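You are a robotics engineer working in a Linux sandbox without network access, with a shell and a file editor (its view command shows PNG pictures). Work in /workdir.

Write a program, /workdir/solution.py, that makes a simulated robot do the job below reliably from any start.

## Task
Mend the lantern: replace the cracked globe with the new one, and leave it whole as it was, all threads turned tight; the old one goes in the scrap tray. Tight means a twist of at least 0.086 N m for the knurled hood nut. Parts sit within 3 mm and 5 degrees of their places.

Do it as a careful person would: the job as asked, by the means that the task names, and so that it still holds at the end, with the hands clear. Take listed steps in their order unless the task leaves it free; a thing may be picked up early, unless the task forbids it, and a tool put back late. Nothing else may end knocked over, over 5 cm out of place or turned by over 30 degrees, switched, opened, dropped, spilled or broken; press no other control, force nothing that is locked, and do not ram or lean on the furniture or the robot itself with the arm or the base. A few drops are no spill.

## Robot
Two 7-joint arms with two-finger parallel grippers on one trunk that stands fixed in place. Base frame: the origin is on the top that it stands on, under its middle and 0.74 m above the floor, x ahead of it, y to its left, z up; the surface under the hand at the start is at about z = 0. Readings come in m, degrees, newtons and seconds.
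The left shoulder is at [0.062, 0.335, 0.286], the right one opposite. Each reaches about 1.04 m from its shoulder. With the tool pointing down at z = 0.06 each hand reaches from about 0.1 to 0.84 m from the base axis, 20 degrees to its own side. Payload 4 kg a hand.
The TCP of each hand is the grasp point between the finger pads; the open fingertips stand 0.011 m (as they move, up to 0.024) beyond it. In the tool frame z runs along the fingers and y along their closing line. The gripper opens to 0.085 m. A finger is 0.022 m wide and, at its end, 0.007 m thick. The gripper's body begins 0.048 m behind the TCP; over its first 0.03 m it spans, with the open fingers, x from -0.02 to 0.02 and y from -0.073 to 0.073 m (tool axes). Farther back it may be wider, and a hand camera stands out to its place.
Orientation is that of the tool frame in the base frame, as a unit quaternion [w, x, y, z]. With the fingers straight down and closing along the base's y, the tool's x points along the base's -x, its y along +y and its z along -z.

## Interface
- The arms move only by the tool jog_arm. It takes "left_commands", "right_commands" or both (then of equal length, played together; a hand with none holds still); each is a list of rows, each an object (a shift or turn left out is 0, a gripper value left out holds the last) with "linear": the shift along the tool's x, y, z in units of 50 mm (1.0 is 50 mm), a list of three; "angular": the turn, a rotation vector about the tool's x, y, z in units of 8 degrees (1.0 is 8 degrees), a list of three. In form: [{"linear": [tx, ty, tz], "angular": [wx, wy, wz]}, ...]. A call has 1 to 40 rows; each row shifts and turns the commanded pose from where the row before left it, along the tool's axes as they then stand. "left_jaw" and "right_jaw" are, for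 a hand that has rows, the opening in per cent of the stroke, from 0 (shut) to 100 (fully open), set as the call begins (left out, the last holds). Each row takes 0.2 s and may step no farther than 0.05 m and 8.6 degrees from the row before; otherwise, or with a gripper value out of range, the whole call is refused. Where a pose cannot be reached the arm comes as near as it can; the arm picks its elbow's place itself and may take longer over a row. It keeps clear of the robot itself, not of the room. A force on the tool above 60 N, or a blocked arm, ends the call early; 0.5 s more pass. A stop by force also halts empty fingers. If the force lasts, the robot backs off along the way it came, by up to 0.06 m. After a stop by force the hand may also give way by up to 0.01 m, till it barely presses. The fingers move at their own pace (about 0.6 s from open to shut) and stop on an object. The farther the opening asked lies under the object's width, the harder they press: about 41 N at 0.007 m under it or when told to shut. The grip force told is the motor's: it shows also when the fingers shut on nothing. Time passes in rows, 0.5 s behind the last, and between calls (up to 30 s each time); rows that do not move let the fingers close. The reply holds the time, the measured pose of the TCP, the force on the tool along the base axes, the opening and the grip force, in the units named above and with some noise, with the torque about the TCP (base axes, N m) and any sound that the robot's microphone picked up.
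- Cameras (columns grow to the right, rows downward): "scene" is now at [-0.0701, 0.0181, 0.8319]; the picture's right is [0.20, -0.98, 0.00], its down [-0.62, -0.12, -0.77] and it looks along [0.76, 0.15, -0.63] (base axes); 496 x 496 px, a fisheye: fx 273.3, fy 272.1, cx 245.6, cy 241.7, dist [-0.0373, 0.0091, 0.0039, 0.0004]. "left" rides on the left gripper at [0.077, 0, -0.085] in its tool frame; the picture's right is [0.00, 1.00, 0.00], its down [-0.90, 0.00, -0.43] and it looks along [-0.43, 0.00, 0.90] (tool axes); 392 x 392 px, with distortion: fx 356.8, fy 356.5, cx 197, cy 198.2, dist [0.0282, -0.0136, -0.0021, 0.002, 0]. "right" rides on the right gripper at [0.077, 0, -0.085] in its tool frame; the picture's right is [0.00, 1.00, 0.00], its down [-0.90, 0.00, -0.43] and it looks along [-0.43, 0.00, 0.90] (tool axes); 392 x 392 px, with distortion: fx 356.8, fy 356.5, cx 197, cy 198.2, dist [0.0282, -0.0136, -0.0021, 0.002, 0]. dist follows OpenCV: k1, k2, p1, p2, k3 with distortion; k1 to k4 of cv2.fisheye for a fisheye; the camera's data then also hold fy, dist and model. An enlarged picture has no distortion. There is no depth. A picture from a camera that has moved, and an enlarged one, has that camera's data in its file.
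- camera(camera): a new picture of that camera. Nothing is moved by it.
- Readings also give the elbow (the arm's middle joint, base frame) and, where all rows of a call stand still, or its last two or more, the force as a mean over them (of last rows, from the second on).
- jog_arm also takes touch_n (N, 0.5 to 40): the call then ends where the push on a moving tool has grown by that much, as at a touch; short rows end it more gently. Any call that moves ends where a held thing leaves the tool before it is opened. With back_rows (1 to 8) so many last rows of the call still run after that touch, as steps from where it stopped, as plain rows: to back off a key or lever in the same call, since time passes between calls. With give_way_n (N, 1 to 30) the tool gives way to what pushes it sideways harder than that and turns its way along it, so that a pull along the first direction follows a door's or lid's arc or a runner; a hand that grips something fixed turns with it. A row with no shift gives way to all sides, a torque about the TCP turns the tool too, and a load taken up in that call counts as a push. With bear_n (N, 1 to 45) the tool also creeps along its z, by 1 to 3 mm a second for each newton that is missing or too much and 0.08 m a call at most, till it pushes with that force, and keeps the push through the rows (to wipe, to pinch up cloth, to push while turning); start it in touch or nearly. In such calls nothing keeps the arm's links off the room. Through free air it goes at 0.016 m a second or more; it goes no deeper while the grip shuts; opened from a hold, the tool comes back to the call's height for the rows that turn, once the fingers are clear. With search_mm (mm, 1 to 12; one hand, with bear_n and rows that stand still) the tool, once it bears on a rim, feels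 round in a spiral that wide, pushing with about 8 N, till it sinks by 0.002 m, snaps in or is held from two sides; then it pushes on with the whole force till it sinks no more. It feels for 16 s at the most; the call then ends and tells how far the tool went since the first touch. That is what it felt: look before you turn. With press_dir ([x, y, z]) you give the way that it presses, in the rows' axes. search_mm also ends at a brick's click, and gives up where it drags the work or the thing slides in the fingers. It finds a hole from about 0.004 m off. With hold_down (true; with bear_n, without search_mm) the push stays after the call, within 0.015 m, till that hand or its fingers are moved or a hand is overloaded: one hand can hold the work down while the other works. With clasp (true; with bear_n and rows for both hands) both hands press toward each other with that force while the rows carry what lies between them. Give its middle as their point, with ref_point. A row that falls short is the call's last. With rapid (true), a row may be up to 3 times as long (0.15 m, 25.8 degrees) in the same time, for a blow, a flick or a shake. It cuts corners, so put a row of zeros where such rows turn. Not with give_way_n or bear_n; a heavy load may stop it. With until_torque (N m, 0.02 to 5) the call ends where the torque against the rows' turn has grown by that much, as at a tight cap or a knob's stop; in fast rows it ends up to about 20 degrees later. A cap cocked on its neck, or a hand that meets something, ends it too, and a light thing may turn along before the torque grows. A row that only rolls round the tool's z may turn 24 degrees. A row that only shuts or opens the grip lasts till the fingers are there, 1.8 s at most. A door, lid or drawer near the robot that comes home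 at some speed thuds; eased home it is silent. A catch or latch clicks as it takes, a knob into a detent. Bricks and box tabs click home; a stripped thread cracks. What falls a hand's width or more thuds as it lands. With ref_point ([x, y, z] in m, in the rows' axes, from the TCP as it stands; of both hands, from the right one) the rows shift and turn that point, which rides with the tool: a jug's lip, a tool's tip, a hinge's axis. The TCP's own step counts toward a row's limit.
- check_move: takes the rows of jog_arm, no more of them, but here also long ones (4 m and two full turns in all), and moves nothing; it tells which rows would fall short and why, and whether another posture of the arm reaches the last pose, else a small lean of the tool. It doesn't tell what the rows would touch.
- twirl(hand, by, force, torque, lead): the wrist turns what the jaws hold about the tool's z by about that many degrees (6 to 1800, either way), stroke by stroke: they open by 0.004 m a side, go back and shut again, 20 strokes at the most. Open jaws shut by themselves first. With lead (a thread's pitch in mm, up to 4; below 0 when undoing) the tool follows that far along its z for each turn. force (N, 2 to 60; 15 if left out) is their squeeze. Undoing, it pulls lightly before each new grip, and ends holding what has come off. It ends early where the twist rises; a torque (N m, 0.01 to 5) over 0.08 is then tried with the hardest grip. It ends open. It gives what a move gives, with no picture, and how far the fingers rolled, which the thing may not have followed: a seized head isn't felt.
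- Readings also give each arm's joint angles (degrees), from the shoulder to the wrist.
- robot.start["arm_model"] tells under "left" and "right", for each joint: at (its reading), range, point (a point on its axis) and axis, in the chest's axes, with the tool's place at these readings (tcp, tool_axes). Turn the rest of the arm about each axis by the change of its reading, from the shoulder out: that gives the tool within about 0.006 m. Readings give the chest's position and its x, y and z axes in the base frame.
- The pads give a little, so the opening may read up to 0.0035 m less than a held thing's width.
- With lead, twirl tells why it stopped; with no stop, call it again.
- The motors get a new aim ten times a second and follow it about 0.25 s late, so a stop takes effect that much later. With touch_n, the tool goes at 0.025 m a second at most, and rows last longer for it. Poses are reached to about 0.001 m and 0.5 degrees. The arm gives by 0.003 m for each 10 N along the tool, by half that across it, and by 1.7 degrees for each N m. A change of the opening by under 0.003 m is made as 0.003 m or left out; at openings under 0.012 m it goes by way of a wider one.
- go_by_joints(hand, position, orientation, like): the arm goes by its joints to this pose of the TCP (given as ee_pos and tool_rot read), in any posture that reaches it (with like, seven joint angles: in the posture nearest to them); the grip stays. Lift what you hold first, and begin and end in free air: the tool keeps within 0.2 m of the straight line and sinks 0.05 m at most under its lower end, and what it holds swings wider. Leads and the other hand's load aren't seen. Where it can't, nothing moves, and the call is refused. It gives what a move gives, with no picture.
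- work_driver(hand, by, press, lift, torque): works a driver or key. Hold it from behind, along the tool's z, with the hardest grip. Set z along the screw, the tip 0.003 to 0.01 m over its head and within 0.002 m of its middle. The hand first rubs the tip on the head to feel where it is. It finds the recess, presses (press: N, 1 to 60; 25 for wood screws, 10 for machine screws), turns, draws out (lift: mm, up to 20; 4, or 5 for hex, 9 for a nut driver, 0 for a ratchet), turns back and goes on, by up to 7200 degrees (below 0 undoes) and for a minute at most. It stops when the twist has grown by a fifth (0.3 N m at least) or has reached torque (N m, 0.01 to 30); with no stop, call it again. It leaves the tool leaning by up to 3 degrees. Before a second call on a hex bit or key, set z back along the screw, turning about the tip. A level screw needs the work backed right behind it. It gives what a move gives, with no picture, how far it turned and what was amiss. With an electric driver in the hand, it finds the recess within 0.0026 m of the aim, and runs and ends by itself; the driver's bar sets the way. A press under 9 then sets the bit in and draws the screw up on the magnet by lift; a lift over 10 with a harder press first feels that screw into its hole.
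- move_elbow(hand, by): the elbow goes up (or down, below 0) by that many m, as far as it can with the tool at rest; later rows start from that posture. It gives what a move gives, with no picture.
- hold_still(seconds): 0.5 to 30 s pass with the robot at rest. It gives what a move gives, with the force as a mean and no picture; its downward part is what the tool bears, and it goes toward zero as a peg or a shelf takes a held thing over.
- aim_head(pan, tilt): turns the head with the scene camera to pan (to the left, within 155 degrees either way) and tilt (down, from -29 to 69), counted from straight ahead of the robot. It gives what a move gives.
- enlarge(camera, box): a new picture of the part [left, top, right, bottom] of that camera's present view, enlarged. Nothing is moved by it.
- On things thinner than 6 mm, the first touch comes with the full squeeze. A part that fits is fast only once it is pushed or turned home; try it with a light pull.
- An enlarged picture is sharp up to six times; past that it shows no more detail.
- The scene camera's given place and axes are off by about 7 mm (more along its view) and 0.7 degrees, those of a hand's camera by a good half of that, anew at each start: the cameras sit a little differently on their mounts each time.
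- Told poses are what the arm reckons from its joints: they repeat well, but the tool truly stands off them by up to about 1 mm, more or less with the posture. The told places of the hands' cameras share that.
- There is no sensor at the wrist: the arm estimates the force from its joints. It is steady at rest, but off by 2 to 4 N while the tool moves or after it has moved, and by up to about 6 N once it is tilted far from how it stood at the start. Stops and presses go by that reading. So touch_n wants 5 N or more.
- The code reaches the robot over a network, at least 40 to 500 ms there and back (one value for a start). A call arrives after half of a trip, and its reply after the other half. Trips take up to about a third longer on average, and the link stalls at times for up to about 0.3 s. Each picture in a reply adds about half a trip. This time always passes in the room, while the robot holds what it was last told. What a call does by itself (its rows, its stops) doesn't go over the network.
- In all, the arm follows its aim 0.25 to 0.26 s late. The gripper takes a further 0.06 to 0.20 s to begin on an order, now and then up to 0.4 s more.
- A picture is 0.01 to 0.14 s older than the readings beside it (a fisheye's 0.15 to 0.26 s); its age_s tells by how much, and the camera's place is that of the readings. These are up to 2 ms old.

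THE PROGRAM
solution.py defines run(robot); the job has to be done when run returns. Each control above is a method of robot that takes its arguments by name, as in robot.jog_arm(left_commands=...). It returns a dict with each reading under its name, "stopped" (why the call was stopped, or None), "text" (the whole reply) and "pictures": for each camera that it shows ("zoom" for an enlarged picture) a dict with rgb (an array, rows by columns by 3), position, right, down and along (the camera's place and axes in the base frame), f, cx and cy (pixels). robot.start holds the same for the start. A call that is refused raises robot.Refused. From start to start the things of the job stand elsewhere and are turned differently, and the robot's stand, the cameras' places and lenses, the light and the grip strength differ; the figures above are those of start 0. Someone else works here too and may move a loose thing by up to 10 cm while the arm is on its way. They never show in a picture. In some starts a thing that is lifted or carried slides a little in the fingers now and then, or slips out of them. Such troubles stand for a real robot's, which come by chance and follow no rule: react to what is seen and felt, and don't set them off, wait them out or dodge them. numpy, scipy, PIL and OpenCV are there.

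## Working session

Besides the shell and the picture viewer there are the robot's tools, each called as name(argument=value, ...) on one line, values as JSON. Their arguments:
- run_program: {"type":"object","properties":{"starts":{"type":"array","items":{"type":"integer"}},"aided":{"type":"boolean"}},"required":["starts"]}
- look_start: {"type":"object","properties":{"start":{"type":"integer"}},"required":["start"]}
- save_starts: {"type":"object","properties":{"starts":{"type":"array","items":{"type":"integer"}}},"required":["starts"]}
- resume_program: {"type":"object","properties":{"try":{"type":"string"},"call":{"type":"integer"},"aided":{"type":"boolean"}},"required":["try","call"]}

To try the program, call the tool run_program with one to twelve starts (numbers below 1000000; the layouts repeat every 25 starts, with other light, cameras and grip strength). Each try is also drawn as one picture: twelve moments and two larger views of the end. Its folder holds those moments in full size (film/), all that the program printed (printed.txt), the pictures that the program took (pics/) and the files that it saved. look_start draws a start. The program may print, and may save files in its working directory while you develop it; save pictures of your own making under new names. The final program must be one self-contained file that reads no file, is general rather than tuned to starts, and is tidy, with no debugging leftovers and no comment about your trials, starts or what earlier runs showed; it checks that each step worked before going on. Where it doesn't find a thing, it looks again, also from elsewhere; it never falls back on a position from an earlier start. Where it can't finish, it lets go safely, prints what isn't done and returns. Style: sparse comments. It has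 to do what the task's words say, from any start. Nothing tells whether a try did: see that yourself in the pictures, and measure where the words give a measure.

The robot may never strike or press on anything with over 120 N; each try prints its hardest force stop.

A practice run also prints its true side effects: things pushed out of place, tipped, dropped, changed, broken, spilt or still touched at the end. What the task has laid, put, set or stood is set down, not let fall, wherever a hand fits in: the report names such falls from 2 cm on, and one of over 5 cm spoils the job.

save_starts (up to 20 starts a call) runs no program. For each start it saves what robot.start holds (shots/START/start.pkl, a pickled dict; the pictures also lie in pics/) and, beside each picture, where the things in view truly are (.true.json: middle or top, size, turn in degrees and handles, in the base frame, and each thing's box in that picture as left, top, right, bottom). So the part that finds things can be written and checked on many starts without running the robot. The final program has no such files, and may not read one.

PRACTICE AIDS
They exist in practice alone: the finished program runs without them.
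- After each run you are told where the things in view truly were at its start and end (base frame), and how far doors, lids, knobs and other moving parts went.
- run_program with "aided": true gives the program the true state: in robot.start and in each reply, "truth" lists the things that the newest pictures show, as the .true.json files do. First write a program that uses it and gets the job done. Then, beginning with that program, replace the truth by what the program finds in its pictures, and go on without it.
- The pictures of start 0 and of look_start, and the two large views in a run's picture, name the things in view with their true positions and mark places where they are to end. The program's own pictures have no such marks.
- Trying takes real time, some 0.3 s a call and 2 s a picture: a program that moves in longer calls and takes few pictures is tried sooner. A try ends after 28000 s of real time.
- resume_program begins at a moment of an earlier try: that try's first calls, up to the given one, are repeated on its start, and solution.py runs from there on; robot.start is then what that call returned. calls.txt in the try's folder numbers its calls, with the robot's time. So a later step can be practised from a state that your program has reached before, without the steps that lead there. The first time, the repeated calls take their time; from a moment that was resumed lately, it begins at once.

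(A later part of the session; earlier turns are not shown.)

```bash
cd /workdir && ls && wc -l src/* dev/* && cat src/10_geometry.py src/20_pictures.py src/30_survey.py
```

```text
dev
pics
runs
shots
solution.py
src
start0
     38 src/10_geometry.py
     70 src/20_pictures.py
    140 src/30_survey.py
    110 src/35_rings.py
     29 src/37_parts.py
    162 src/40_room.py
    132 src/50_arms.py
    487 src/60_job.py
     65 dev/base.py
      2 dev/build.sh
     52 dev/bundle.py
     27 dev/geo.py
     72 dev/hook.py
     22 dev/lib.py
     14 dev/mont.py
    398 dev/shots013.pkl
     21 dev/t_cal.py
     12 dev/t_globe.py
     12 dev/t_map.py
     11 dev/t_mast.py
      3 dev/t_old.py
     12 dev/t_prof.py
     14 dev/t_table.py
     12 dev/v1.py
      9 dev/v2.py
     17 dev/v3.py
   1943 total
"""Mends the lantern: takes it apart, scraps the cracked globe and builds it up again round the new one."""
import itertools

import cv2
import numpy as np
from scipy.optimize import least_squares
from scipy.spatial.transform import Rotation

UP = np.array([0.0, 0.0, 1.0])
SIDE = {"left": 1, "right": -1}


class Trouble(Exception):
    """A step that cannot be finished."""


def unit(degrees):
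    a = np.radians(degrees)
    return np.stack([np.cos(a), np.sin(a), np.zeros_like(a)], -1)


def at(xy, z):
    return np.array([xy[0], xy[1], z], float)


def wrap(degrees):
    return (degrees + 180) % 360 - 180


def grid(half, step):
    s = np.arange(-half, half + step / 2, step)
    return np.array([(x, y, 0.0) for x in s for y in s])


def circle(radius, z, n=8):
    return radius * unit(np.arange(n) * 360 / n) + z * UP


# ---------------------------------------------------------------- pictures

class View:
    """A picture with its camera."""

    def __init__(self, pic, error=np.zeros(6)):
        self.pic = pic
        self.remount(error)
        self.focal = np.array([pic["f"], pic.get("fy", pic["f"])])
        self.centre = np.array([pic["cx"], pic["cy"]])
        self.log = np.log(cv2.GaussianBlur(np.asarray(pic["rgb"], np.float32), (0, 0), 0.7) + 12)
        self.size = self.log.shape[1::-1]

    def remount(self, error):
        """Corrects the told camera by a shift (mm) and a turn (degrees) in its own axes."""
        axes = np.array([self.pic[name] for name in ("right", "down", "along")], float)
        self.eye = self.pic["position"] + 0.001 * error[:3] @ axes
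        self.axes = Rotation.from_rotvec(error[3:], degrees=True).as_matrix() @ axes
        return self

    def pixels(self, points):
        c = (points - self.eye) @ self.axes.T
        k = self.pic.get("dist")
        if self.pic.get("model") == "fisheye":
            r = np.hypot(c[..., 0], c[..., 1]) + 1e-9
            t = np.arctan2(r, c[..., 2])
            uv = c[..., :2] * (t * np.polyval([*k[3::-1], 1], t * t) / r)[..., None]
        else:
            uv = c[..., :2] / np.maximum(c[..., 2:], 1e-4)
            if k is not None:
                u, v = uv[..., 0], uv[..., 1]
                r2 = np.minimum(u * u + v * v, 1.0)
                gain = 1 + r2 * (k[0] + r2 * (k[1] + r2 * k[4])) + 2 * (k[2] * v + k[3] * u).clip(-0.1, 0.1)
                uv = np.stack([u * gain + k[3] * r2, v * gain + k[2] * r2], -1)
        return uv * self.focal + self.centre

    def inside(self, uv, border=1):
        return np.all((uv >= border) & (uv <= np.array(self.size) - 1 - border), -1)

    def read(self, image, uv):
        uv = np.clip(uv, -9, 9999).astype(np.float32)
        flat = uv.reshape(-1, 2)
        rows = np.resize(flat, (len(flat) // 4096 + 1, 4096, 2))
        values = cv2.remap(image, rows, None, cv2.INTER_LINEAR, borderMode=cv2.BORDER_REPLICATE)
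        return values.reshape(-1, *image.shape[2:])[:len(flat)].reshape(uv.shape[:-1] + image.shape[2:])

    def sample(self, image, points):
        return self.read(image, self.pixels(points))


def blueness(log):
    return log[..., 2] - (log[..., 0] + log[..., 1]) / 2


def redness(log):
    return log[..., 0] - log[..., 1]


def brassiness(log):
    return log[..., 1] - log[..., 2]


def darkness(log):
    return -log.mean(-1)


def ramp(x, low, high):
    return np.clip((x - low) / (high - low), 0, 1).astype(np.float32)


# ---------------------------------------------------------------- the room, from the head camera

TABLE_SIZE = np.array([1.30, 0.85])
TRAY_SIZE = np.array([0.15, 0.12])
FEET = np.array([[0.062, 0.335, 0], [0.062, -0.335, 0], [0, 0, 0]])


class Frame:
    """A place on the table with a direction."""

    def __init__(self, middle, angle):
        self.middle, self.angle = at(middle, 0), angle
        self.axes = np.array([unit(angle), unit(angle + 90), UP])

    def local(self, points):
        return (points - self.middle) @ self.axes.T

    def world(self, points):
        return np.asarray(points) @ self.axes + self.middle

    def within(self, points, size):
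        """How far inside a rectangle of that size the points lie."""
        return (size / 2 - np.abs(self.local(points)[..., :2])).min(-1)


def best_rectangle(value, allowed, around, reach, size, band, step, angles):
    """The rectangle that has most of value(points) just within its edge and least just outside."""
    s = np.arange(-reach, reach, step)
    plane = np.stack([*np.meshgrid(s, s), np.zeros((len(s), len(s)))], -1)
    boxes = [tuple(int(side / step / 2) * 2 + 1 for side in size + grow) for grow in (-2 * band, 0, 2 * band)]
    areas = np.diff([np.prod(box) for box in boxes])
    best = (-np.inf, None)
    for angle in angles:
        points = Frame(around, angle).world(plane)
        image = value(points)
        sums = [cv2.boxFilter(image, -1, box, normalize=False, borderType=cv2.BORDER_REPLICATE) for box in boxes]
        score = (sums[1] - sums[0]) / areas[0] - (sums[2] - sums[1]) / areas[1] - ~allowed(points, angle)
        i = np.unravel_index(score.argmax(), score.shape)
        if score[i] > best[0]:
            best = (score[i], Frame(points[i], angle))
    return best


def best_pattern(view, pattern, places, angles):
    """Where a pattern of (image, weight, points) fits best."""
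    best = (-np.inf, None)
    for angle in angles if len(places) else ():
        turn = Frame((0, 0), angle)
        anchors = places - turn.world(pattern[0][2].mean(0)) * [1, 1, 0]
        score = sum(weight * view.sample(image, anchors[:, None] + turn.world(points)).mean(1)
                    for image, weight, points in pattern)
        if score.max() > best[0]:
            best = (score.max(), Frame(anchors[score.argmax()], angle))
    return best


def table_tint(view):
    """The picture's colours as measured against the table top in front of the robot."""
    return view.log - np.median(view.sample(view.log, grid(0.16, 0.01) + [0.2, 0, 0]), 0).astype(np.float32)


def off_table(tint):
    return ramp(np.hypot(blueness(tint), 0.5 * redness(tint)), 0.02, 0.08)


def find_table(view):
    tint = table_tint(view)
    top = 1 - ramp(np.abs(blueness(tint)) + 0.15 * darkness(tint), -0.05, 0.2)

    def value(points):
        return view.sample(top, points)

    def carries_robot(middles, angle):
        turn = Frame((0, 0), angle)
        return np.all([turn.within(foot - middles, TABLE_SIZE) > 0.01 for foot in FEET], 0)

    _, rough = best_rectangle(value, carries_robot, (0.3, 0), 1.1, TABLE_SIZE, 0.09, 0.015, range(0, 180, 3))
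    return best_rectangle(value, carries_robot, rough.middle, 0.75, TABLE_SIZE, 0.03, 0.005,
                          rough.angle + np.arange(-4, 5))


def table_places(table, step, border=0.0):
    u, v = (np.arange(border - side / 2, side / 2 - border, step) for side in TABLE_SIZE)
    return table.world(np.stack([*np.meshgrid(u, v), np.zeros((len(v), len(u)))], -1).reshape(-1, 3))


def on_page(points):
    """From across and up the leaflet's sloping page to the leaflet's frame."""
    u, v = np.asarray(points, float)[:, :2].T
    return np.stack([u, 0.5 * v - 0.0965, 0.866 * v], -1)


def colour_maps(view):
    tint = table_tint(view)
    red = ramp(redness(tint), 0.25, 0.5)
    return red, ramp(darkness(tint), 0.45, 0.9) * (1 - red), ramp(blueness(tint), 0.02, 0.08) * ramp(darkness(tint), 0.5, 0.2)


def find_leaflet(view, table):
    red, dark, paper = colour_maps(view)
    disc = [0.125, 0.066, 0]
    margin = list(itertools.product((-0.203, -0.095, 0.04, 0.203), (0.008, 0.06, 0.1, 0.2, 0.295)))
    beyond = [(u, -0.01) for u in np.linspace(-0.2, 0.2, 9)] + list(itertools.product((-0.222, 0.222), (0.01, 0.04)))
    pattern = [(red, 1, on_page(circle(0.026, 0) + disc)), (dark, 1, on_page(circle(0.048, 0) + disc)),
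               (red, 1, on_page([(-0.028, 0.108), (0.154, 0.234), (-0.16, 0.022)])),
               (dark, 1, on_page([(-0.03, 0.024), (-0.155, 0.163)])),
               (paper, 2, on_page(margin)), (paper, -2, on_page(beyond))]
    places = table_places(table, 0.005)
    places = places[view.sample(red, places + 0.057 * UP) > 0.3]
    score, leaflet = best_pattern(view, pattern, places, range(0, 360, 2))
    return score / 6, leaflet


def find_lantern(view, table):
    red, dark, _ = colour_maps(view)
    tint = table_tint(view)
    green = ramp(-redness(tint), 0.04, 0.1) * ramp(darkness(tint), 0.2, 0.4)
    front = unit(np.linspace(-50, 50, 5))
    pattern = [(red, 2, circle(0.034, 0.147, 12)), (red, -1, circle(0.056, 0.143, 12)),
               (dark, 1, 0.053 * front + 0.007 * UP), (green, 1, 0.046 * front + 0.035 * UP)]
    places = table_places(table, 0.004)
    places = places[view.sample(red, places + 0.147 * UP) > 0.1]
    score, lantern = best_pattern(view, pattern, places, range(90, 271, 15))
    return score / 4, lantern


def find_tray(view, table):
    tint = table_tint(view)
    steel = ramp(blueness(tint), 0.03, 0.1) * ramp(darkness(tint), -0.2, 0.2)

    def value(points):
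        return view.sample(steel, points + 0.02 * UP)

    def free(middles, angle):
        apart = np.linalg.norm(middles[..., None, :] - FEET, axis=-1).min(-1) > 0.11
        return apart & (table.within(middles, TABLE_SIZE) > 0.04)

    return best_rectangle(value, free, table.middle, 0.8, TRAY_SIZE, 0.025, 0.005, range(0, 180, 6))
```

```bash
cd /workdir && cat src/35_rings.py src/37_parts.py src/40_room.py
```

```text
# ---------------------------------------------------------------- round things, by their edges

NEAR, FAR, ALL = (-75, 75), (95, 265), (0, 352)


class Ring:
    """A level circular edge; across it, going inward, the channel grows by at least step (any colour if None)."""

    def __init__(self, radius, height, channel, step, arc=ALL, count=40):
        self.radius, self.height, self.channel, self.step = radius, height, channel, step
        self.angles = np.linspace(*arc, count)

    def spokes(self, view, places):
        toward = view.eye - places
        return unit(np.degrees(np.arctan2(toward[..., 1:2], toward[..., 0:1])) + self.angles)

    def strength(self, inner, outer):
        change = inner - outer
        return (np.linalg.norm(change, axis=-1) if self.channel is None else self.channel(change)) / self.step


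def ring_scores(view, rings, places, width):
    """How well the rings show if their thing stands at each of the places."""
    scores = []
    for chunk in np.array_split(places, len(places) // 4000 + 1):
        found = []
        for ring in rings:
            spokes = ring.spokes(view, chunk)
            middles = (chunk + ring.height * UP)[:, None]
            inner, outer = (view.pixels(middles + (ring.radius + d) * spokes) for d in (-width, width))
            strength = ring.strength(view.read(view.log, inner), view.read(view.log, outer))
            found.append(np.tanh(strength / 2) * view.inside(outer))
        scores.append(np.hstack(found).mean(1))
    return np.concatenate(scores)


def trace(view, rings, place, tilt, reach):
    """The edges nearest the rings: their points on the thing, the pixels found, the normals and weights."""
    rows = []
    for ring in rings:
        spokes = ring.spokes(view, place)
        own = ring.radius * spokes + ring.height * UP
        uv, along, out = (view.pixels(place + tilt.apply(own + d)) for d in (0, 1e-4 * np.cross(UP, spokes), 1e-4 * spokes))
        normal = (along - uv)[:, ::-1] * [1, -1]
        normal *= (np.sign((normal * (out - uv)).sum(1)) / np.linalg.norm(normal, axis=1))[:, None]
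        scale = np.linalg.norm(along - uv, axis=1).mean() / 1e-4
        span = max(2.0, reach * scale)
        offsets = np.arange(-span, span + 0.01, 0.25)
        line = uv[:, None] + offsets[:, None] * normal[:, None]
        blur = np.clip(0.0005 * scale, 1.0, 2.0) * normal[:, None]
        strength = ring.strength(view.read(view.log, line - blur), view.read(view.log, line + blur))
        peak = (strength * (1 - 0.3 * (offsets / span) ** 2)).argmax(1)
        best = strength[np.arange(len(uv)), peak]
        weight = ramp(best, 0.25, 1) * (peak > 0) * (peak < len(offsets) - 1) * view.inside(uv, 3)
        rows.append((own, line[np.arange(len(uv)), peak], normal / scale, weight))
    return [np.concatenate(column) for column in zip(*rows)]


def edge_gaps(view, edges, place, tilt):
    own, found, normal, _ = edges
    return ((view.pixels(place + tilt.apply(own)) - found) * normal).sum(1)


def fit_rings(view, rings, place, free="xy"):
    """Refines a thing's place; gives it with the thing's axis and the share of its edges that are seen."""
    count = {"xy": 2, "xyz": 3, "pose": 5}[free]
    guess = np.zeros(count)

    def pose(x):
        x = np.r_[x, np.zeros(5 - count)]
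        return place + 0.001 * x[:3], Rotation.from_rotvec([x[3], x[4], 0], degrees=True)

    for reach in (0.002, 0.0012, 0.0008):
        edges = trace(view, rings, *pose(guess), reach)
        guess = least_squares(lambda x: np.r_[edges[3] * edge_gaps(view, edges, *pose(x)) * 1000, 0.02 * x],
                              guess, loss="cauchy", f_scale=0.25, max_nfev=20).x
    found, tilt = pose(guess)
    close = max(0.0005, 0.7 * np.linalg.norm(found - view.eye) / view.focal[0])
    return found, tilt.apply(UP), np.mean(edges[3] * (np.abs(edge_gaps(view, edges, found, tilt)) < close))


def find_rings(view, rings, places, width=0.0012, free="xy", tries=3):
    """The best of the fits that begin at the likeliest places."""
    scores = ring_scores(view, rings, places, width)
    fits = []
    for _ in range(tries):
        place = places[scores.argmax()]
        scores[np.linalg.norm(places - place, axis=1) < 0.006] = -1
        fits.append(fit_rings(view, rings, place, free))
    return max(fits, key=lambda fit: fit[2])


def calibrate(views, rings, place):
    """The thing's place and the camera's error on its mount, from views all round the thing."""
    level = Rotation.identity()
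    places = [find_rings(view, rings, place + grid(0.012, 0.002), 0.002, tries=1)[0] for view in views]
    guess = np.r_[np.mean(places, 0)[:2] * 1000, np.zeros(6)]
    for reach in (0.0025, 0.0012, 0.0008):
        edges = [trace(view, rings, p, level, reach) for view, p in zip(views, places)]

        def misfit(x):
            gaps = [e[3] * edge_gaps(view.remount(x[2:]), e, at(x / 1000, 0), level) for view, e in zip(views, edges)]
            return np.r_[np.concatenate(gaps) * 1000, x[2:] * np.repeat([0.1, 1.0], 3)]

        guess = least_squares(misfit, guess, loss="soft_l1", f_scale=0.2).x
        spread = np.percentile(np.abs(misfit(guess)), 80) / 1000
        places = [at(guess / 1000, 0)] * len(views)
    return places[0], guess[2:], spread


def raised(rings, by):
    return [Ring(r.radius, r.height + by, r.channel, r.step, r.angles[[0, -1]], len(r.angles)) for r in rings]


BASE = [Ring(0.0562, 0.005, darkness, 0.4, (-80, 80))]
BRIM = [Ring(0.042, 0.003, redness, 0.25, (-80, 80), 20), Ring(0.042, 0.0042, redness, 0.25, FAR, 20)]
HOOD = BRIM + [Ring(0.0038, 0.0264, darkness, 0.25, count=14)]
NUT = [Ring(0.0125, 0.0135, brassiness, 0.12, FAR, 20), Ring(0.0032, 0.0136, darkness, 0.2, count=16),
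       Ring(0.012, 0.0, brassiness, 0.12, (-60, 60), 10)]
GUARD = [Ring(0.0305, 0.0676, None, 0.12), Ring(0.0192, 0.0672, None, 0.12, count=30)]
GLASS = [Ring(0.0247, 0.0637, blueness, 0.025), Ring(0.0216, 0.0635, blueness, -0.015)]
SOOTY = [Ring(0.0247, 0.0637, blueness, -0.1), Ring(0.0216, 0.0635, blueness, 0.08)]
ROD = [Ring(0.0035, 0.1744, brassiness, 0.12, (70, 290), 16)]
ROD_TOP, NUT_STARTS, PITCH = 0.177, 0.1745, 1.25


class Part:
    """A round part: its size, its height in the lantern, and how high and how wide the fingers take it."""

    def __init__(self, name, rings, radius, height, seat, grasp, width, shut, leans=(0,)):
        self.name, self.rings, self.radius, self.height, self.seat = name, rings, radius, height, seat
        self.upright_grasp, self.width, self.shut, self.leans = grasp, width, shut, leans
        self.opening = min(0.085, width + 0.035)
        self.site, self.place, self.turned = "lantern", None, 0.0

    def grasp(self, lean):
        return self.upright_grasp if abs(lean) < 12 else self.height - 0.018


# ---------------------------------------------------------------- reach and clearance
# A pose is (x, y, z, turn, lean): the hand camera stands toward turn, and the fingers lean that way.

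SHOULDER = {hand: np.array([0.062, 0.335 * side, 0.286]) for hand, side in SIDE.items()}
UPPER_ARM, FOREARM, HAND = 0.4208, 0.3143, 0.3095
FINGER_BALLS = [(0, y, z, 0.012) for y in (-0.048, 0.048) for z in (0.004, -0.02)]
HAND_BALLS = np.array(FINGER_BALLS + [(0, y, -0.065, 0.024) for y in (-0.05, 0, 0.05)]
                      + [(0.072, y, -0.105, 0.032) for y in (-0.012, 0.012)]
                      + [(0, 0, z, 0.046) for z in (-0.12, -0.18, -0.245, -0.31)])
ROBOT_POSTS = [(0.062, y, 0.052, 0.33) for y in (-0.335, 0.335)] + [(0, 0, 0.052, 0.12), (0.05, 0, 0.04, 0.12), (-0.035, 0, 0.04, 1)]
BLOCKED = 100.0
MAX_ROLL = 125


def tool_axes(poses):
    out, lean = unit(poses[..., 3]), np.radians(poses[..., 4:5])
    x, z = out * np.cos(lean) + UP * np.sin(lean), out * np.sin(lean) - UP * np.cos(lean)
    return np.stack([x, np.cross(z, x), z], -1)


def shifted(poses, shift):
    poses = np.array(poses, float)
    poses[..., :3] += shift
    return poses


def drawn_back(poses, by):
    return shifted(poses, -by * tool_axes(poses)[..., 2])


def bearing(hand, points):
    d = points[..., :2] - SHOULDER[hand][:2]
    return np.degrees(np.arctan2(d[..., 1], d[..., 0]))


def make_poses(points, turn, lean):
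    return np.stack(np.broadcast_arrays(points[..., 0], points[..., 1], points[..., 2], turn, lean), -1).astype(float)


def to_polar(hand, pose):
    way = bearing(hand, pose)
    return np.array([np.linalg.norm(pose[:2] - SHOULDER[hand][:2]), way, pose[2], wrap(pose[3] - way), pose[4]])


def from_polar(hand, polar):
    radius, way, z, roll, lean = np.moveaxis(polar, -1, 0)
    return make_poses(SHOULDER[hand] * [1, 1, 0] + radius[..., None] * unit(way) + z[..., None] * UP, way + roll, lean)


def arm_shape(hand, poses):
    """Balls (middle, radius) that cover the arm with its elbow up, and how much reach is to spare."""
    axes, tcp = tool_axes(poses), poses[..., :3]
    wrist = tcp - HAND * axes[..., 2]
    span = wrist - SHOULDER[hand]
    length = np.linalg.norm(span, axis=-1, keepdims=True)
    along = span / length
    up = UP - along * along[..., 2:]
    up /= np.linalg.norm(up, axis=-1, keepdims=True) + 1e-9
    foot = (UPPER_ARM ** 2 - FOREARM ** 2 + length ** 2) / (2 * length)
    elbow = SHOULDER[hand] + foot * along + np.sqrt(np.maximum(UPPER_ARM ** 2 - foot ** 2, 0)) * up
    bend = np.degrees(np.arccos(((wrist - elbow) / FOREARM * axes[..., 2]).sum(-1).clip(-1, 1)))
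    way = bearing(hand, poses)
    spare = np.min([0.729 - length[..., 0], length[..., 0] - 0.252, 0.003 * (112 - bend),
                    (span * unit(way)).sum(-1) - 0.1, 0.003 * (MAX_ROLL + 15 - np.abs(wrap(poses[..., 3] - way)))], 0)
    links = [wrist + t * (elbow - wrist) for t in (0.25, 0.5, 0.75, 1)] + [(elbow + SHOULDER[hand]) / 2]
    middles = np.concatenate([tcp[..., None, :] + HAND_BALLS[:, :3] @ np.swapaxes(axes, -1, -2), np.stack(links, -2)], -2)
    return middles, np.r_[HAND_BALLS[:, 3], [0.05] * len(links)], spare


class Room:
    """What stands on and round the table."""

    def __init__(self, table, leaflet, tray, burner, parts):
        self.table, self.leaflet, self.tray, self.burner, self.parts = table, leaflet, tray, burner, parts
        self.to_wall = table.axes[1] * np.sign(table.axes[1] @ leaflet.axes[1])
        self.clutter = []

    def place_of(self, part):
        return at(self.burner.place, part.seat) if part.site == "lantern" else part.place

    def posts(self, skip):
        """Upright cylinders (x, y, radius, top) round everything but the things to skip."""
        posts = ROBOT_POSTS + self.clutter
        for part in [self.burner, *self.parts]:
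            if part.site not in ("hand", "lost") and part not in skip and part.site not in skip:
                x, y, z = self.place_of(part)
                posts = posts + [(x, y, part.radius, z + part.height)] + [(x, y, 0.01, ROD_TOP)] * (part is self.burner)
        return np.array(posts)

    def distance(self, points, skip=()):
        u, v, z = np.moveaxis(self.leaflet.local(points), -1, 0)
        section = np.max([0.5 * z - 0.866 * (v + 0.0965), 0.987 * (v - 0.0965) + 0.16 * z, z - 0.265], 0)
        nearest = np.minimum(np.hypot(np.maximum(np.abs(u) - 0.21, 0), np.maximum(section, 0)) - 0.01,
                             TABLE_SIZE[1] / 2 - (points - self.table.middle) @ self.to_wall)
        if "tray" not in skip:
            outside = np.maximum(-self.tray.within(points, TRAY_SIZE), 0)
            nearest = np.minimum(nearest, np.hypot(outside, np.maximum(z - 0.025, 0)))
        for x, y, radius, top in self.posts(skip):
            outside = np.maximum(np.hypot(points[..., 0] - x, points[..., 1] - y) - radius, 0)
            nearest = np.minimum(nearest, np.hypot(outside, np.maximum(z - top, 0)))
        return nearest

    def strain(self, hand, poses, load=None, skip=()):
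        """What each pose costs: nothing with room and reach to spare, BLOCKED where either runs out."""
        middles, radii, spare = arm_shape(hand, poses)
        clear = (self.distance(middles, skip) - radii).min(-1)
        clear = np.minimum(clear, (middles[..., 2] - radii)[..., len(FINGER_BALLS):].min(-1) + 0.005)
        if load is not None:
            outline = np.r_[circle(load.radius, 0), circle(load.radius, load.height), [0 * UP]]
            outline = (poses[..., :3] - load.grasp(poses[..., 4].flat[0]) * UP)[..., None, :] + outline
            clear = np.minimum(clear, self.distance(outline, skip).min(-1))
        return ramp(clear, 0.06, 0) ** 2 + 0.5 * ramp(spare, 0.04, 0) ** 2 + BLOCKED * ((clear < 0.002) | (spare < 0))

    def path(self, hand, start, goal, load):
        """The easiest way between two poses: up, across, perhaps by a third pose, and down."""
        a, b = to_polar(hand, start), to_polar(hand, goal)
        lifts = [np.array([0, 0, h, 0, 0]) for h in (0, 0.03, 0.07, 0.12, 0.18, 0.26)]
        between = [np.array([r, *((a + b) / 2)[1:2], z, *((a + b) / 2)[3:]])
                   for r in (0.3, 0.42, 0.54, 0.66) for z in (0.16, 0.26, 0.34, 0.42)]
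        ups, downs = [a + h for h in lifts], [b + h for h in lifts]

        def length(p, q):
            return np.linalg.norm((q - p) * [1, np.radians(p[0] + q[0]) / 2, 1, 0.002, 0.004])

        def costs(firsts, seconds):
            legs = np.array([[np.linspace(p, q, 24)[1:] for q in seconds] for p in firsts])
            poses = from_polar(hand, legs)
            lengths = np.array([[length(p, q) for q in seconds] for p in firsts])
            strain = self.strain(hand, poses, load) + ramp(poses[..., 2], 0.2, 0.1) ** 2
            return lengths * (1 + 6 * strain.mean(-1))

        rise, sink = costs([a], ups)[0], costs(downs, [b])[:, 0]
        straight = rise[:, None] + costs(ups, downs) + sink
        detour = rise[:, None, None] + costs(ups, between)[:, :, None] + costs(between, downs) + sink + 0.03
        if straight.min() <= detour.min():
            i, k = np.unravel_index(straight.argmin(), straight.shape)
            corners = [a, ups[i], downs[k], b]
        else:
            i, j, k = np.unravel_index(detour.argmin(), detour.shape)
            corners = [a, ups[i], between[j], downs[k], b]
        legs = [np.linspace(p, q, int(max(length(p, q) / 0.032, np.abs((q - p)[[1, 3, 4]]).sum() / 7.5)) + 2)[1:]
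                for p, q in zip(corners, corners[1:]) if length(p, q) > 0]
        poses = from_polar(hand, np.concatenate(legs or [[b]]))
        blocked = self.strain(hand, poses, load) >= BLOCKED
        if blocked[np.linalg.norm(poses[:, :3] - start[:3], axis=1) > 0.05].any():
            raise Trouble("no clear way")
        return poses

    def hidden(self, points, eye):
        """Whether a known thing or an arm stands between the points and the eye."""
        rays = points[:, None] + np.linspace(0, 0.5, 25)[:, None] * (eye - points)[:, None]
        arms = np.linalg.norm(rays[..., None, :2] - FEET[:2, :2], axis=-1).min(-1) < 0.085
        return ((self.distance(rays) < 0.022) | arms).any(1)

    def note_clutter(self, view):
        """Whatever else stands on the table is kept clear of too."""
        other = off_table(table_tint(view))
        places = table_places(self.table, 0.02, 0.02)
        places = places[np.min([view.sample(other, places + z * UP) for z in (0.01, 0.04, 0.07)], 0) > 0.7]
        self.clutter = [(x, y, 0.015, 0.1) for x, y, _ in places[~self.hidden(places + 0.04 * UP, view.eye)]]
```

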